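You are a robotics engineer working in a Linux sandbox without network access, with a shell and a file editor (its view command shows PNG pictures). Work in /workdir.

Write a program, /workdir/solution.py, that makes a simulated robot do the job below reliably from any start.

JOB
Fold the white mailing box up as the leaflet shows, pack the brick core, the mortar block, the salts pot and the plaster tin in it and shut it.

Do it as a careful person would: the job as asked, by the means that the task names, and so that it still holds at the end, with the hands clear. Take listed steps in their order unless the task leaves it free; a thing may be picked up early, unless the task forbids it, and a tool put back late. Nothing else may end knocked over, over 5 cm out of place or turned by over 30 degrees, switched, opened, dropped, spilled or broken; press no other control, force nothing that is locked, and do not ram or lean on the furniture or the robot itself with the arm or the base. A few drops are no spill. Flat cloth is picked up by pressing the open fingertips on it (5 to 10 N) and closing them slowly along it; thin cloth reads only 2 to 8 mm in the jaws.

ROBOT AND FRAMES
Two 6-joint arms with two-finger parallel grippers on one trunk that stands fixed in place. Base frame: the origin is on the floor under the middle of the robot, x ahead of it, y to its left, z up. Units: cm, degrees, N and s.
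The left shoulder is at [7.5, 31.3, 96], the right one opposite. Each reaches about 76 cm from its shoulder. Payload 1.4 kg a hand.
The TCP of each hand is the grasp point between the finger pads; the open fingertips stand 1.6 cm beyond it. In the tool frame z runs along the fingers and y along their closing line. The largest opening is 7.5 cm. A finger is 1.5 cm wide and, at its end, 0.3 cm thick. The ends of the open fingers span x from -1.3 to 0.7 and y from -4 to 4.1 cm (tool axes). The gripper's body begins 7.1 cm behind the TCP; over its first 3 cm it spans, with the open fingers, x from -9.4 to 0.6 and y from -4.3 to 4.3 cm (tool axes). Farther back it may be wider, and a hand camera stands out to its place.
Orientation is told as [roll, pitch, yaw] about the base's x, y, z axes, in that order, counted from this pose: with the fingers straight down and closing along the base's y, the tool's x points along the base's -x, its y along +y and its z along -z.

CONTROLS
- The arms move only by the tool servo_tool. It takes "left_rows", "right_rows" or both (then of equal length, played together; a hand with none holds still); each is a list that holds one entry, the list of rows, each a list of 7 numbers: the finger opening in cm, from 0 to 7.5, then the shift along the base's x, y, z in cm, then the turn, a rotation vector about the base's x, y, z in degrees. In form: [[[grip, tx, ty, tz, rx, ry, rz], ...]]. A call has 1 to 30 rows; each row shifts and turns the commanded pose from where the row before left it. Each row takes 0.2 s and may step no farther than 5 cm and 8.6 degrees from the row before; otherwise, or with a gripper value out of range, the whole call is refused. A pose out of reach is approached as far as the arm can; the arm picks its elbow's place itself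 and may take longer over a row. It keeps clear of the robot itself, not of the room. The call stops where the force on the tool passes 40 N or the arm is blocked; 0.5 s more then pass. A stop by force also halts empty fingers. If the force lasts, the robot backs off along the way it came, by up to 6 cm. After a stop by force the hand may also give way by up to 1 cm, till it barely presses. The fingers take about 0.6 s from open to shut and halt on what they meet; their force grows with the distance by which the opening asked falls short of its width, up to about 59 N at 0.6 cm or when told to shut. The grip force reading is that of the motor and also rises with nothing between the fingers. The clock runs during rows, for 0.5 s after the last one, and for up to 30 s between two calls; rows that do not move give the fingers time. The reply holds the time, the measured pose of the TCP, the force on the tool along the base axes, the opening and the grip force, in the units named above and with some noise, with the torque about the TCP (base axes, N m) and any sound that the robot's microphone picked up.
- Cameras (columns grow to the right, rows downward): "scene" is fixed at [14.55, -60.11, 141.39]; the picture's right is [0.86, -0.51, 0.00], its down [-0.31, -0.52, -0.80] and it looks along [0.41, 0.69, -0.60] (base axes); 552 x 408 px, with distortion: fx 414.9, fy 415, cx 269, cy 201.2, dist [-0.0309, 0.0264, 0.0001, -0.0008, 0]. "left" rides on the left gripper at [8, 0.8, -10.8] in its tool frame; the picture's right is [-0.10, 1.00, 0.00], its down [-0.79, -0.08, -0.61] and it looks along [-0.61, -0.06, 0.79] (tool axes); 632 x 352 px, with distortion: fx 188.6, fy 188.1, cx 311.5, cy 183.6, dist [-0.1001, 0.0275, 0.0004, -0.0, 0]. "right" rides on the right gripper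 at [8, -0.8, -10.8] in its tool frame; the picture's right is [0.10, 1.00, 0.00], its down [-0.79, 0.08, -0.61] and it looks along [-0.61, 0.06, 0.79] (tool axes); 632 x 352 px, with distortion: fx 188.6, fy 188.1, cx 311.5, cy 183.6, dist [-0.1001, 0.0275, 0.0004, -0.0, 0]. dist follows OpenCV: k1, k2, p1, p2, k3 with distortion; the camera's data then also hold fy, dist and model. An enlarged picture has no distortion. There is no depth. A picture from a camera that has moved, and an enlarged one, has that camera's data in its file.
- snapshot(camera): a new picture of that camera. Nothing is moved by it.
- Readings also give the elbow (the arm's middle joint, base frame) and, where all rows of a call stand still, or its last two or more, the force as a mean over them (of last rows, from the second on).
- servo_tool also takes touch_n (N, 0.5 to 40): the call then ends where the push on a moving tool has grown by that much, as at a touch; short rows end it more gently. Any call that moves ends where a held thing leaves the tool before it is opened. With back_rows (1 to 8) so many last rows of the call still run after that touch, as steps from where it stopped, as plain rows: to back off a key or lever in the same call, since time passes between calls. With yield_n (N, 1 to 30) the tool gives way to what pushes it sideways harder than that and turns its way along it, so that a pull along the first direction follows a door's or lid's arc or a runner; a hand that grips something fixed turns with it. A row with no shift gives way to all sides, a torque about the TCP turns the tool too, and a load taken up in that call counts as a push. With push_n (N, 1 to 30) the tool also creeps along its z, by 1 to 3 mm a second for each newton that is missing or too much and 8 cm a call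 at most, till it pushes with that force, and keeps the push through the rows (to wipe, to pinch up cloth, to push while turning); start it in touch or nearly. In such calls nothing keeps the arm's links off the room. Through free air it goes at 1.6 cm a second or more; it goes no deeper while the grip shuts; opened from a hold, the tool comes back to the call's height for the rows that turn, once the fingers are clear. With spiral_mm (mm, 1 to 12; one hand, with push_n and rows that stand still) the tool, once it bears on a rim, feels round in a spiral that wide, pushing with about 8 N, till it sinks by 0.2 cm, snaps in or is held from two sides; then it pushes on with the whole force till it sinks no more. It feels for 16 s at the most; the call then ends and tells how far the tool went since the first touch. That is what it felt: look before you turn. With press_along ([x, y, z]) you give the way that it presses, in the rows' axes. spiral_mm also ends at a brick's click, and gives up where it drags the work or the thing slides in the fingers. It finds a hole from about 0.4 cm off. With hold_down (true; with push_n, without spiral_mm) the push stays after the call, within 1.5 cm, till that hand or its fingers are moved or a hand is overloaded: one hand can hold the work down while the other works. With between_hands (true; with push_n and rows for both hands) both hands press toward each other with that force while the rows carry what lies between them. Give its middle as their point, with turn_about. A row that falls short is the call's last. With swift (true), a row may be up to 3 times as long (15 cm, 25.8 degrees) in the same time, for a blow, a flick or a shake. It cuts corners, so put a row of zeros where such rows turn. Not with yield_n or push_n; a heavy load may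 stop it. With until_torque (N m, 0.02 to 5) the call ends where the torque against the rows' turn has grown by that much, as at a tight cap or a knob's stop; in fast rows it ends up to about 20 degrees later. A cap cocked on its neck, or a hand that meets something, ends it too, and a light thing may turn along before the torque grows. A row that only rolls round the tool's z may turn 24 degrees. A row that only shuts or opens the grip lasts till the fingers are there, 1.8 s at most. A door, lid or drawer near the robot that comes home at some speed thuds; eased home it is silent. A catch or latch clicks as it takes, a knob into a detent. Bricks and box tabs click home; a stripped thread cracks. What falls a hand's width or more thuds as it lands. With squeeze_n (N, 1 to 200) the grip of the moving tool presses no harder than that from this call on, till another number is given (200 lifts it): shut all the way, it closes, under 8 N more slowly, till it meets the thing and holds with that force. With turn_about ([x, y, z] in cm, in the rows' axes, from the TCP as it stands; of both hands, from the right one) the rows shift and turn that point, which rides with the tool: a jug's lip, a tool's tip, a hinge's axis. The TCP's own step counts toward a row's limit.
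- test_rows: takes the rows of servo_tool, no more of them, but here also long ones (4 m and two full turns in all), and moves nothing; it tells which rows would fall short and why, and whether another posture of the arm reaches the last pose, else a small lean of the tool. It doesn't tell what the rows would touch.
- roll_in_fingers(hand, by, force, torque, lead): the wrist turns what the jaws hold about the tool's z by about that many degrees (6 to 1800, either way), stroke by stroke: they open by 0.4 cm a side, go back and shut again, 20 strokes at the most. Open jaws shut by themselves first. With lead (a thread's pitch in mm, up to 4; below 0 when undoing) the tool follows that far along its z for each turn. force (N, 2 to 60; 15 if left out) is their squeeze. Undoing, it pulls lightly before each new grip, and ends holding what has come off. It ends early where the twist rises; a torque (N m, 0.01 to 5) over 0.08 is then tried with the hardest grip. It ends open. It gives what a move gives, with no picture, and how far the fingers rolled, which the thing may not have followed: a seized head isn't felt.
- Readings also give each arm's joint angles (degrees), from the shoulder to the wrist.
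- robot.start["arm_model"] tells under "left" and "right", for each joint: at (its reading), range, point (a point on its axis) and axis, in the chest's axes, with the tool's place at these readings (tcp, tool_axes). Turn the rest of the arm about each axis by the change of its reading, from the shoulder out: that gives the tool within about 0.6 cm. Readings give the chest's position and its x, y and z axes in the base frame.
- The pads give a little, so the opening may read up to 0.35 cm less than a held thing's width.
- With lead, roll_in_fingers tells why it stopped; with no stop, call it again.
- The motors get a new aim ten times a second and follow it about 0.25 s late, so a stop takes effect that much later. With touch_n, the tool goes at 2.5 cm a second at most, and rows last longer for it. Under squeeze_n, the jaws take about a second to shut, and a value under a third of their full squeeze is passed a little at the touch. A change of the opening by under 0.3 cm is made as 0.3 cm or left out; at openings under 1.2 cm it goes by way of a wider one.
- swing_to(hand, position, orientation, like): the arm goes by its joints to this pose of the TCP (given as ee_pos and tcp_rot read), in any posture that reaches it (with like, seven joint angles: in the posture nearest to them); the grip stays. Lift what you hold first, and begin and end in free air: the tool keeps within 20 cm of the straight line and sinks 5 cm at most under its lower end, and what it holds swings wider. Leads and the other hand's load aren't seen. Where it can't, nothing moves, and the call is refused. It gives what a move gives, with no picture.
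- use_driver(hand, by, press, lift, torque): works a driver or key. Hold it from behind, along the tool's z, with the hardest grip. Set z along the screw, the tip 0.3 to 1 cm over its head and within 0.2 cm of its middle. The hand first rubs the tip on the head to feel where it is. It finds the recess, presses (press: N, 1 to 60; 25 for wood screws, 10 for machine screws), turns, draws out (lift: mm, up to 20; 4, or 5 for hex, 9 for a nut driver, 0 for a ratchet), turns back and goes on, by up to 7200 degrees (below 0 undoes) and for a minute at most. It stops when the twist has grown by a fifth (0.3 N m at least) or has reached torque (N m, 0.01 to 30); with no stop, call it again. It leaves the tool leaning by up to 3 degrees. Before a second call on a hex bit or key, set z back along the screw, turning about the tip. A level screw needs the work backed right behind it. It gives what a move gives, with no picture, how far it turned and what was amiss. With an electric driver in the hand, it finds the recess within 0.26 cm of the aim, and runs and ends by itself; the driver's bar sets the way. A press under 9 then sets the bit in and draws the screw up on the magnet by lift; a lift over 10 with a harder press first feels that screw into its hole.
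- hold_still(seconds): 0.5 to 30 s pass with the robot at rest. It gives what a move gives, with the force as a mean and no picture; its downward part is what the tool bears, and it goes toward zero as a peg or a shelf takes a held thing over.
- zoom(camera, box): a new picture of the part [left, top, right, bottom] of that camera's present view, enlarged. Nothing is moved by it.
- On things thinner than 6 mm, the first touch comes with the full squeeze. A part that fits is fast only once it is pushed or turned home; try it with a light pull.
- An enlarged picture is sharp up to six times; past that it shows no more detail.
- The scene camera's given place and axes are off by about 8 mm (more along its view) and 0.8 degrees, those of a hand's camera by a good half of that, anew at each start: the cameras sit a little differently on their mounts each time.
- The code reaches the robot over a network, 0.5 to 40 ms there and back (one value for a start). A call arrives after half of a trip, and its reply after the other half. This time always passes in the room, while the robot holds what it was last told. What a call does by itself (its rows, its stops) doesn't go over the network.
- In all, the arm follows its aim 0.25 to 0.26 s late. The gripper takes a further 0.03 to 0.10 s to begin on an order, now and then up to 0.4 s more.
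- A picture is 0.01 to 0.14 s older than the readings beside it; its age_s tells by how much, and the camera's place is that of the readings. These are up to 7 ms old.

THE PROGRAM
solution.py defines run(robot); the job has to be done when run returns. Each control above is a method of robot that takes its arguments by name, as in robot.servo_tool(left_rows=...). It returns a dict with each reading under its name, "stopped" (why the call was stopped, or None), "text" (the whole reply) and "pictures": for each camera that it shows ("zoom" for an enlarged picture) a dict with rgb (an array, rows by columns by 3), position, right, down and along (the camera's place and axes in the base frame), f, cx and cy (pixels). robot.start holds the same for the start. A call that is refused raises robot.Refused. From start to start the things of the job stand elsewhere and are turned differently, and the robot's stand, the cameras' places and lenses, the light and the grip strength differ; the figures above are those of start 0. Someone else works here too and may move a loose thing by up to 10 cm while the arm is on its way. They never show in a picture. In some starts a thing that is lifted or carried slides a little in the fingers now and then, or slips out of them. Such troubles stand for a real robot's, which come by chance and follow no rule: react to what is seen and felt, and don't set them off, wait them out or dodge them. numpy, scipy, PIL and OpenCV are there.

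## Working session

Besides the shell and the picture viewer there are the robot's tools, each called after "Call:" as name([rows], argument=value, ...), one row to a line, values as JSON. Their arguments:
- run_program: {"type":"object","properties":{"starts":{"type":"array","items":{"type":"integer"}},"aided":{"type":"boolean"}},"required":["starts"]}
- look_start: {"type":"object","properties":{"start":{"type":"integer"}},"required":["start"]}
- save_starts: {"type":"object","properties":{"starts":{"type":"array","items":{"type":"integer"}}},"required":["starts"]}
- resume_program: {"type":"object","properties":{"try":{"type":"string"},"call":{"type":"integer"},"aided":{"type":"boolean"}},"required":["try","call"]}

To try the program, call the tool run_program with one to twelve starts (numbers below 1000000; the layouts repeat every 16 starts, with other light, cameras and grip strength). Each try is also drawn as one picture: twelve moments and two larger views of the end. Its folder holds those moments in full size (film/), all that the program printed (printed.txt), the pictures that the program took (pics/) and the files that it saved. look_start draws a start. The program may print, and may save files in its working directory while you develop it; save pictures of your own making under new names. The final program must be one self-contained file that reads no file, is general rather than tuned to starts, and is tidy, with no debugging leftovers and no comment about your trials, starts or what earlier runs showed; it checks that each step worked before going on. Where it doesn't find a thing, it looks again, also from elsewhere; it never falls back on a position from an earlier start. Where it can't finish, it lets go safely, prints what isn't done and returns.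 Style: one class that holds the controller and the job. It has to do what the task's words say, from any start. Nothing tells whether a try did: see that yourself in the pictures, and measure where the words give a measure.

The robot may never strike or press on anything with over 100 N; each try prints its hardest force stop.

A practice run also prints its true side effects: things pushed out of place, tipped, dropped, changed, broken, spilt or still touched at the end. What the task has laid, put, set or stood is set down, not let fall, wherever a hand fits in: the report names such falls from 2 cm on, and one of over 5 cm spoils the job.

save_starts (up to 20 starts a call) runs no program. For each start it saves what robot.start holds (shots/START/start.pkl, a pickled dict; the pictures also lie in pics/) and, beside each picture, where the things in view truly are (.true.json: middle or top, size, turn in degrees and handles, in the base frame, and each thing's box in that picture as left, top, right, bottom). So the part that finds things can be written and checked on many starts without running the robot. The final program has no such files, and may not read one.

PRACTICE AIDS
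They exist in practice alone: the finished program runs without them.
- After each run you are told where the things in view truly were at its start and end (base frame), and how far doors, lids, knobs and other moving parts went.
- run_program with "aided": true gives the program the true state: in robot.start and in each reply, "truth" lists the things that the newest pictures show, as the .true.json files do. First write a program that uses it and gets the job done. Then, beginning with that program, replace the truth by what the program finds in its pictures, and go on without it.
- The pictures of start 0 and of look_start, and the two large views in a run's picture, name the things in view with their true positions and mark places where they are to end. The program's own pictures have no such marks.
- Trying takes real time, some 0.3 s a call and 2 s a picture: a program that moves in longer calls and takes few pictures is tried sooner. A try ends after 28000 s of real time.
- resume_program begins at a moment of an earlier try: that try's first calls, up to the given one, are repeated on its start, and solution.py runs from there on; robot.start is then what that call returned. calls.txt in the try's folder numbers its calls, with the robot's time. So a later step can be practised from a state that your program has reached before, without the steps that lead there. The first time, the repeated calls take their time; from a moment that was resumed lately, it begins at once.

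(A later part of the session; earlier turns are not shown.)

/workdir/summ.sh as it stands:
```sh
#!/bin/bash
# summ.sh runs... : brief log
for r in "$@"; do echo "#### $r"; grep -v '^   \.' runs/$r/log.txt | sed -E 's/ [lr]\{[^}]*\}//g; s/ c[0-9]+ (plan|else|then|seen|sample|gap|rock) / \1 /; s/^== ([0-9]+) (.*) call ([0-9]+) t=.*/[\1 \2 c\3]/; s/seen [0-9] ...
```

```bash
cd /workdir; ./summ.sh 068_start80 068_start87
```

```text
#### 068_start80
[0 survey c0] c3 card 257 20; c4 leaflet 86; sample brick core scene 0.88 70.6,39.0,26 true 72.1,39.1,20; sample mortar block scene 0.78 62.5,52.3,14 true 63.8,52.3,-166; sample salts pot scene 0.84 63.3,-23.6,49 true 64.4,-23.9,43; sample plaster tin scene 0.57 29.9,14.2,9 true 45.7,-28.1,17;[1 side side- c32] plan 3.9; => s-=23 fe-=0 be-=0; plan 3.3; => s-=89 fe-=-12 be-=-15;[2 side side+ c95] plan 5.0; else 3.5 SLIDE{x:-3.4 y:-1.5 turn:-35}; => s+=23 fe+=0 be+=0; plan 4.0; => s+=88 fe+=-12 be+=-13;[3 ear front ear+ c163] plan 12.7; else 4.1 SLIDE{x:-0.65 y:-7.8 turn:-28}; plan 0.4; =>; then 3.1; => fe+=90;[4 ear back ear+ c210] plan 7.3; else 3.7 SLIDE{x:-5.8 y:-8.5 turn:25}; plan 0.3; =>; then 1.9; => be+=92;[5 ear front ear- c258] plan 3.0; => fe-=91;[6 ear back ear- c287] plan 6.9; else 3.8 SLIDE{x:3.7 y:3.7 turn:-34}; plan 1.2; =>; then 2.9; => be-=87;[7 front front c332] plan 1.6; => front=32 top=-1 inner=-0; plan 1.2; => front=53 top=3 inner=2;[8 roll inner c386] plan 3.5; c414 setback the card didn't move as it should; => front=56 top=15 inner=7 WRONG top=15/31;[9 roll inner AGAIN2 c418] plan 4.0; c448 setback the card didn't move as it should; => front=57 top=16 inner=7 WRONG top=16/33 WRONG s+=77/85;[10 roll inner AGAIN3 c452] plan 4.6; else 5.4 SLIDE{x:-0.08 y:4.4 turn:9.8}; gap 0.87 38; rock 0 0.87 38; rock 12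 1.1 20; ## c482 heard: click, click; rock 24 1.7 20; =>;[11 back back c487] plan 0.1; => back=31 lid=-1 flap=-1;[12 wing wing+ c512] plan 143.2; else 2.3 SLIDE{x:-1.4 y:-8.2 turn:31}; plan 0.1; =>; then 1.2; => w+=92; => w+=92;[13 wing wing- c559] plan 4.8; else 1.2 SLIDE{x:3.4 y:-1.3 turn:-1.9}; plan 0.1; =>; then 1.1; => w-=93 WRONG flap=7/0;[14 flap flap c604] plan 0.3; => flap=65;[15 pack brick core c629] plan 1.3; sample brick core left 0.87 70.4,39.4,-19 true 72.1,39.1,20; =>;[16 pack mortar block c647] plan 2.9; sample mortar block left 0.78 62.2,52.7,14 true 63.8,52.3,-166; =>;[17 pack salts pot c666] plan 1.0; sample salts pot right 0.67 63.4,-23.4,-49 true 64.4,-23.9,43; =>;[18 pack plaster tin c683] plan 2.0; sample plaster tin right 0.17 26.0,3.4,-20 true 45.9,-28.8,17; sample plaster tin left 0.03 17.9,26.8,-36 true 45.9,-28.8,17; sample plaster tin scene 0.038 16.9,13.9,50 true 45.9,-28.8,17; c687 setback the plaster tin isn't there; =>;[19 pack plaster tin AGAIN2 c690] sample plaster tin scene 0.86 44.8,-28.3,-38 true 45.9,-28.8,17; plan 1.7; sample plaster tin right 0.86 44.8,-28.7,-35 true 45.9,-28.8,17; =>;[20 shut lid c708] plan 3.2; => lid=94 flap=86 w+=92; => lid=92 flap=86 w+=92;[21 end c764]LEFT 0 back=88 front=90 inner=98 be-=90 fe-=90 w-=90 s-=90 lid=95 flap=85 be+=90 fe+=90 w+=90 s+=90 top=81 at=47.2,-15.8,6/0;
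#### 068_start87
[0 survey c0] c3 card 298 7; c4 leaflet 90; sample brick core scene 0.93 48.9,39.9,33 true 49.7,40.2,-180; sample mortar block scene 0.82 49.5,50.2,11 true 50.3,50.4,10; sample salts pot scene 0.88 41.4,-35.8,-39 true 42.3,-36.2,-155; sample plaster tin scene 0.93 35.1,-25.4,21 true 35.8,-25.7,140;[1 side side- c31] plan 5.0; => s-=28 fe-=0 be-=0; plan 4.3; => s-=88 fe-=-10 be-=-22 WRONG be-=-22/-11;[2 side side+ c89] plan 3.2; ## c107 stopped (right hand): the force on the tool passed its limit at 40 N ; c112 setback (right hand): the force on the tool passed its limit at 40 N ; => s+=5 fe+=-1 be+=0;[3 side side+ AGAIN2 c115] plan 2.6; => s+=28 fe+=-0 be+=0; plan 2.1; => s+=96 fe+=-41 be+=-40;[4 ear front ear+ c179] plan 4.4; => fe+=91;[5 ear back ear+ c208] plan 5.7; else 3.8 SLIDE{x:2.2 y:-0.004 turn:17}; plan 0.1; =>; then 3.0; => be+=87; => be+=85;[6 ear front ear- c263] plan 3.2; => fe-=88;[7 ear back ear- c292] plan 5.5; else 4.7 SLIDE{x:-0.96 y:-1.9 turn:-20}; => be-=89 WRONG be-=89/81; => be-=89 WRONG be-=89/81; => be-=80;[8 ear back ear- AGAIN2 c333] plan 1.7; => be-=90;[9 front front c360] plan 1.0; => front=32 top=-1 inner=-1; plan 0.8; => front=53 top=2 inner=1;[10 roll inner c409] plan 4.0; c440 setback the card didn't move as it should; => front=57 top=2 inner=41 WRONG top=2/33 WRONG inner=41/4;[11 roll inner AGAIN2 c444] plan 5.2; else 4.0 SLIDE{x:-0.84 y:-0.011 turn:-4.7}; ## c471 stopped (right hand): the held thing left the tool;; ## c474 stopped (right hand): the held thing left the tool;; gap 0.84 35; rock 0 0.84 35; rock 12 1.3 17; => front=54 top=39 inner=74;[12 roll inner AGAIN3 c490] plan 4.8; else 4.1 SLIDE{x:-3.5 y:3.1 turn:10}; gap 0.84 51; rock 0 0.89 17; rock 12 1.2 16; => front=55 top=28 inner=76;[13 roll inner AGAIN4 c529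] plan 4.6; else 4.5 SLIDE{x:0.54 y:0.19 turn:-2}; gap 0.89 22; rock 0 0.89 22; rock 12 1 28; rock 24 2 19; => front=56 top=39 inner=94 WRONG inner=94/72;[14 roll inner AGAIN5 c566] plan 4.8; else 4.6 SLIDE{x:-4 y:-0.84 turn:-13}; gap 0.86 31; rock 0 0.86 31; rock 5 0.89 32; rock 10 1 18; => front=55 top=41 inner=91 WRONG inner=91/72;[15 roll inner AGAIN6 c613] plan 4.5; gap 0.84 51; rock 0 0.89 18; rock 12 1.2 18; rock 24 2.1 17; => front=52 top=55 inner=89 WRONG top=55/34 WRONG inner=89/72;[16 roll inner AGAIN7 c658] plan 4.9; else 4.9 SLIDE{x:-6 y:7.2 turn:-17}; ## c676 stopped (right hand): the held thing left the tool;; gap 0.84 51; rock 0 0.89 18; rock 12 1.2 17; rock 24 2.1 15; => front=52 top=57 inner=97 WRONG top=57/34 WRONG inner=97/73;[17 back back c696] plan 1.3; => back=1 lid=-0 flap=-1 WRONG front=48/29 WRONG top=57/34 WRONG inner=96/72;[18 back back AGAIN2 c720] plan 33.5; else 1.0 SLIDE{x:0.82 y:-8.1 turn:14}; plan 0.4; ## c736 can: row 1 (row 1: the arm can't take that pose from this posture; short by 0.0 cm and 3.0 degrees); c741 setback the arm can't take that pose from this posture; => back=1 lid=-1 flap=-2 WRONG front=47/30 WRONG top=57/34;[19 back back AGAIN3 c744] plan 1.1; => back=2 lid=-1 flap=-1 WRONG inner=96/133;[20 roll inner AGAIN8 c768] plan 4.3; gap 1.8 42; gap 1.8 43; gap 1.7 43; gap 1.7 44; c795 setback the inner wall doesn't close; => front=45 top=45 inner=128;[21 back back AGAIN4 c799] plan 1.1; => back=1 lid=-0 flap=-1;[22 back back AGAIN5 c824] plan 1.6; => back=1 lid=-0 flap=-1;[23 back back AGAIN6 c848] plan 1.8; => back=2 lid=-1 flap=-1;[24 back back AGAIN7 c868] plan 2.9; => back=2 lid=-1 flap=-0;[25 back back AGAIN8 c892] plan 3.3; => back=2 lid=-1 flap=-0;[26 back back AGAIN9 c916] plan 3.8; => back=2 lid=-1 flap=-0;[27 back back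 AGAIN10 c940] plan 4.0; => back=2 lid=-1 flap=-0;[28 back back AGAIN11 c964][29 end c965]LEFT 9 front=38 inner=134 be-=90 fe-=92 s-=71 flap=1 be+=84 fe+=94 w+=1 s+=88 top=39 at=42.9,6.5,35/0;
```

View /workdir/runs/068_start80/film.png

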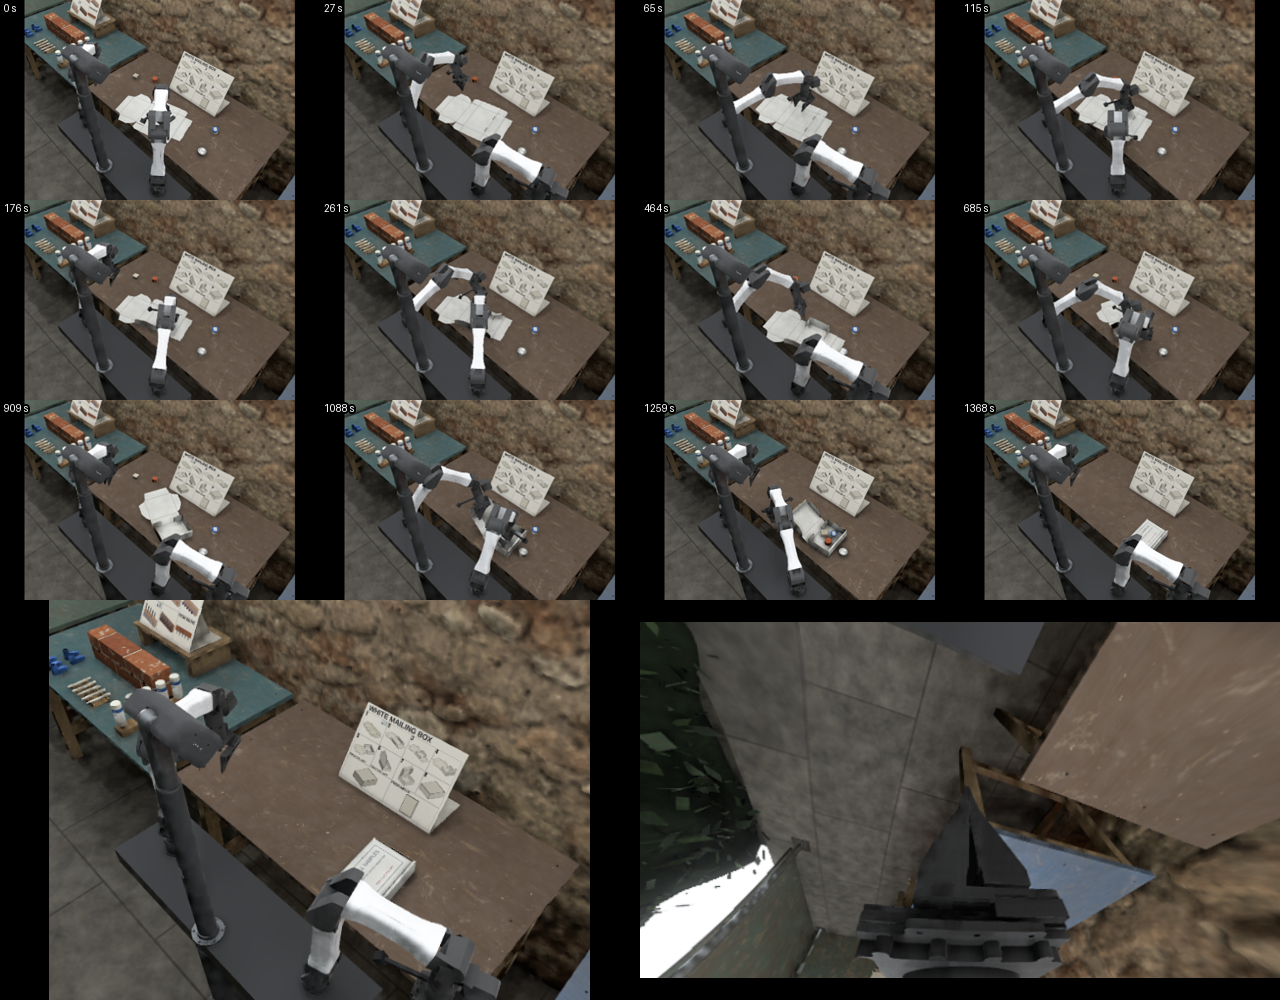

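```bash
cd /workdir; sed -n '/^== 10 roll/,/^== 13 roll/p' runs/068_start87/log.txt | cut -c1-190
```

```text
== 10 roll_front inner call 409 t=729 cpu=113
 c409 plan 4.0 r{place:2.1 slant:0.91 flip:-0.64 lean:28} l{u:-3 v:4.5 heading:-41 lean:-25 effort:1}
   . c412 l z0.3 -0.4 0.4 0.1 F 0.4 -1.3 -12.8 g 6.1 | 
   . c413 l z0.1 -0.4 0.3 0.1 F 0.3 -1.6 -21.3 g 6.1 | 
   . c423 r z6.3 -0.1 -0.1 0.0 F 0.1 0.8 -0.8 g 7.32 | front=54
   . c424 r z7.7 -0.1 0.3 -0.0 F -0.5 -0.2 1.1 g 7.32 | front=71
   . c425 r z8.0 -0.3 -0.1 -0.3 F 0.0 1.5 -0.5 g 7.32 | front=90 inner=4 fe-=91 top=4
   . c426 r z7.8 -0.4 -0.3 -0.3 F 0.4 3.1 -0.8 g 7.3 | front=93 inner=9 fe-=101 fe+=119 top=11
   . c427 r z7.3 -0.4 -0.4 0.0 F 1.0 3.5 -2.3 g 7.3 | front=96 inner=12 fe-=109 fe+=140 top=18
   . c428 r z6.4 -0.4 -0.1 0.2 F 1.4 2.4 -2.9 g 7.32 | fe-=113 top=36
   . c429 r z5.7 -0.3 0.1 0.5 F 1.6 0.8 -5.4 g 7.34 | fe-=118 fe+=136 s+=79 top=47
   . c430 r z5.5 -0.3 0.2 0.3 F 1.7 0.3 -6.4 g 7.34 | fe-=120 s-=74 top=51
   . c431 r z5.1 -0.2 0.3 0.6 F 1.7 -0.3 -8.8 g 7.37 | inner=14 fe-=123 s-=76 fe+=134 top=54
   . c432 r z5.0 -0.2 0.3 0.6 F 1.6 -0.9 -9.8 g 7.37 | 
   . c433 r z4.9 -0.2 0.2 0.5 F 1.5 -1.0 -11.4 g 7.37 | fe+=132 top=56
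   . c434 r z4.7 -0.2 0.3 1.3 F 1.8 -1.5 -14.8 g 7.39 | fe-=125
   . c435 r z4.6 -0.1 0.3 1.3 F 1.9 -1.1 -18.9 g 7.39 | s-=78 fe+=130 top=58
   . c436 r z4.5 -0.0 0.2 1.3 F 1.7 -1.1 -21.6 g 7.39 | fe-=127 s+=77
   . c437 r z4.3 -0.1 0.6 1.9 F 1.9 -1.0 -23.2 g 7.42 | inner=16
   . c438 r z4.3 0.0 0.5 1.9 F 1.6 -1.0 -24.1 g 7.42 | 
   . c439 r z4.2 -0.0 0.5 1.9 F 1.3 -1.1 -24.2 g 7.42 | fe-=129
   . c440 r z11.0 -0.1 0.3 -0.1 F -0.1 -0.8 0.0 g 7.32 | front=55 inner=4 fe-=87 fe+=90 top=33
 c440 setback the card didn't move as it should
   . c441 l | s+=79
 c444 seen 103-61 all 470-121 front=57 top=2 inner=41 WRONG top=2/33 WRONG inner=41/4 
== 11 roll_front inner AGAIN2 call 444 t=771 cpu=120
 c444 plan 5.2 r{place:-3.7 slant:-25 flip:-0.77 lean:25} l{u:2.6 v:4.8 heading:-122 lean:-40 effort:0.85}
 c444 else 4.0 r{place:-0.95 slant:-23 flip:-0.78 lean:17} l{u:3 v:5 heading:32 lean:-0.56 effort:0.81} SLIDE{x:-0.84 y:-0.011 turn:-4.7}
   . c447 l z0.4 0.1 0.1 0.1 F -0.0 -0.8 -9.5 g 6.07 | 
   . c448 l z0.3 0.2 0.0 0.1 F 0.1 -0.8 -15.8 g 6.07 | 
   . c456 r z7.8 -0.1 0.1 -0.0 F -0.4 -0.0 0.8 g 7.32 | front=59
   . c457 r z8.0 -0.2 -0.1 -0.2 F -0.1 0.9 -0.3 g 7.32 | front=74
   . c458 r z6.4 -0.2 -0.5 -0.1 F 1.5 3.5 -5.7 g 7.3 | front=92 inner=17 fe-=99 s-=80 fe+=99 top=44
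   . c459 r z5.7 -0.2 -0.5 0.3 F 2.5 3.1 -7.5 g 7.32 | inner=31 top=41
   . c460 r z5.0 -0.1 -0.4 0.2 F 2.2 2.5 -9.4 g 7.32 | inner=48 top=38
   . c461 r z4.6 -0.1 -0.4 0.7 F 4.4 3.9 -15.0 g 7.32 | inner=56 fe-=97 fe+=97 s+=81
   . c462 r z4.5 -0.0 -0.4 0.6 F 3.9 3.6 -16.1 g 7.32 | inner=59
   . c463 r z4.2 0.0 -0.4 0.4 F 3.5 3.5 -17.0 g 7.34 | inner=65 s-=82 top=36
   . c464 r z2.9 0.2 0.4 -0.1 F -0.4 -1.4 -10.1 g 7.37 | inner=84 fe-=93 fe+=93 s+=83 top=34
   . c465 r z2.5 0.1 0.4 -0.1 F -0.3 -1.8 -9.3 g 5.47 | front=90 inner=90 s-=84 top=36
   . c466 r z1.3 -0.3 0.3 -0.6 F -0.9 -3.1 -5.4 g 5.23 | front=88 inner=95 fe-=89 fe+=89 top=40
   . c467 r z1.2 -0.3 0.2 -0.7 F -0.9 -3.6 -2.2 g 5.21 | s+=85
   . c468 r z1.3 -0.4 0.2 -0.7 F -0.7 -3.8 0.5 g 5.21 | top=42
   . c469 r z1.1 -0.4 0.2 -0.2 F 0.7 -2.7 -1.3 g 4.27 | inner=98 top=44
   . c470 r z0.8 -0.3 -0.0 -0.2 F 1.0 -2.5 -1.1 g 3.05 | inner=108 s-=86 top=48
   ## c471 stopped stopped in row 1 (right hand): the held thing left the tool; the commanded pose is now the measured one
   . c472 r z0.6 -0.3 -0.2 -0.4 F 1.2 -1.9 -1.0 g 2.93 | s+=87 top=50 at=41.0,1.7,14/0
   . c473 r z0.7 -0.3 -0.1 -0.4 F 1.3 -1.7 -0.3 g 2.93 | at=41.0,1.6,14/0
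   ## c474 stopped stopped in row 3 (right hand): the held thing left the tool; the commanded pose is now the measured one
   . c475 r z0.6 -0.1 0.0 -0.2 F -0.2 -1.9 -4.3 | front=90 inner=121 s-=88 top=58 at=40.9,1.7,14/0
 c476 gap 0.84 35
   . c477 l | at=40.9,1.6,14/0
   . c479 r z0.5 -0.1 0.1 -0.2 F -0.3 -0.2 -7.3 | 
 c479 rock 0 0.84 35
   . c480 r z0.6 -0.2 1.0 -0.3 F -0.3 -2.1 -2.7 | top=60 at=40.9,2.1,14/0
 c480 rock 12 1.3 17
   . c481 r z0.7 -0.3 0.1 -0.3 F -0.7 -0.6 -0.6 | at=40.7,1.8,14/0
   . c483 l z0.4 0.4 0.5 0.0 F -0.4 -1.0 -8.5 g 6.1 | inner=119 at=40.7,1.7,15/0
   . c484 l z0.3 0.5 0.3 0.1 F -0.3 -1.3 -15.4 g 6.07 | at=40.7,1.7,14/0
   . c485 r z0.9 -0.3 0.2 -0.2 F 0.2 -0.8 0.9 g 1.51 | top=53
   . c486 r | front=56 inner=72 fe-=87 top=34 at=40.7,1.7,15/0
   . c487 l z7.3 0.2 0.4 -0.7 F -0.5 0.2 2.5 g 6.1 | 
 c490 seen 80-30 all 453-61 front=54 top=39 inner=74 
== 12 roll_front inner AGAIN3 call 490 t=853 cpu=135
 c490 plan 4.8 r{place:-1 slant:-11 flip:-0.1 lean:31} l{u:-2.4 v:5 heading:42 lean:15 effort:0.87}
 c490 else 4.1 r{place:-1.6 slant:-18 flip:-1 lean:17} l{u:-1.3 v:5 heading:43 lean:4.7 effort:0.86} SLIDE{x:-3.5 y:3.1 turn:10}
   . c494 l z0.2 0.2 0.1 0.1 F -0.8 -1.6 -12.5 g 6.07 | 
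   . c495 l z0.1 0.3 0.0 0.1 F -0.9 -1.9 -19.6 g 6.07 | 
   . c502 r z5.3 0.1 -0.0 0.0 F 0.2 0.8 -0.2 g 7.42 | 
   . c503 r z5.8 0.1 0.0 0.1 F -0.2 1.8 0.3 g 7.44 | front=70
   . c504 r z5.5 -0.1 0.2 0.1 F -0.3 2.9 -0.5 g 6.26 | front=89 fe-=90
   . c505 r z2.7 -0.0 -0.5 -0.7 F -0.7 -1.2 -0.6 g 4.8 | front=84 inner=93 s+=89 top=40
   . c506 r z2.8 -0.1 -0.4 -0.7 F -0.6 -0.8 1.2 g 4.8 | 
   . c507 r z3.2 -0.1 -0.1 -0.3 F -0.0 -0.3 1.2 g 4.63 | inner=89
   . c508 r z2.5 -0.1 -0.5 -0.3 F 0.2 -0.3 -0.8 g 4.73 | inner=94
   . c509 r z1.8 -0.0 -0.1 -0.2 F 0.4 -0.5 -0.8 g 4.75 | front=86 top=42
   . c510 r z0.9 0.0 -0.1 -0.3 F -0.1 -0.8 -0.6 g 3.89 | inner=104
   . c511 r z0.5 -0.0 0.0 -0.4 F -0.3 -1.0 0.7 g 3.0 | front=89 inner=111 top=44
   . c512 r z0.6 -0.0 -0.0 -0.4 F -0.2 -1.1 0.8 g 3.02 | 
   . c513 r z0.6 -0.0 -0.1 -0.4 F -0.0 -1.1 0.8 g 3.02 | 
   . c514 r z0.4 0.2 -0.1 -0.3 F -0.4 -1.6 -4.1 | inner=122 top=58
 c515 gap 0.84 51
   . c518 r z0.3 0.2 -0.1 -0.3 F -0.4 0.2 -7.4 | inner=120 at=40.7,1.6,15/0
 c518 rock 0 0.89 17
   . c519 r z0.4 0.1 0.8 -0.3 F 0.7 -1.8 -6.9 | top=60 at=40.6,2.1,15/0
 c519 rock 12 1.2 16
   . c520 r z0.5 0.1 0.3 -0.3 F -0.1 -0.3 -1.9 | 
   . c522 l z0.2 0.6 0.3 0.1 F -0.8 -2.4 -11.8 g 6.05 | at=40.6,2.0,15/0
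   . c523 l z0.1 0.8 0.2 0.1 F -1.0 -2.5 -18.6 g 6.07 | at=40.7,2.0,15/0
   . c524 r z0.6 0.1 0.4 -0.3 F -0.3 -1.1 1.3 g 1.42 | top=53
   . c525 r | front=56 inner=72 fe-=87 top=34
   . c526 l z7.2 0.2 0.2 -0.7 F -1.1 -0.5 -2.7 g 6.1 | 
 c529 seen 69-1 all 398-79 front=55 top=28 inner=76 
== 13 roll_front inner AGAIN4 call 529 t=926 cpu=148
```

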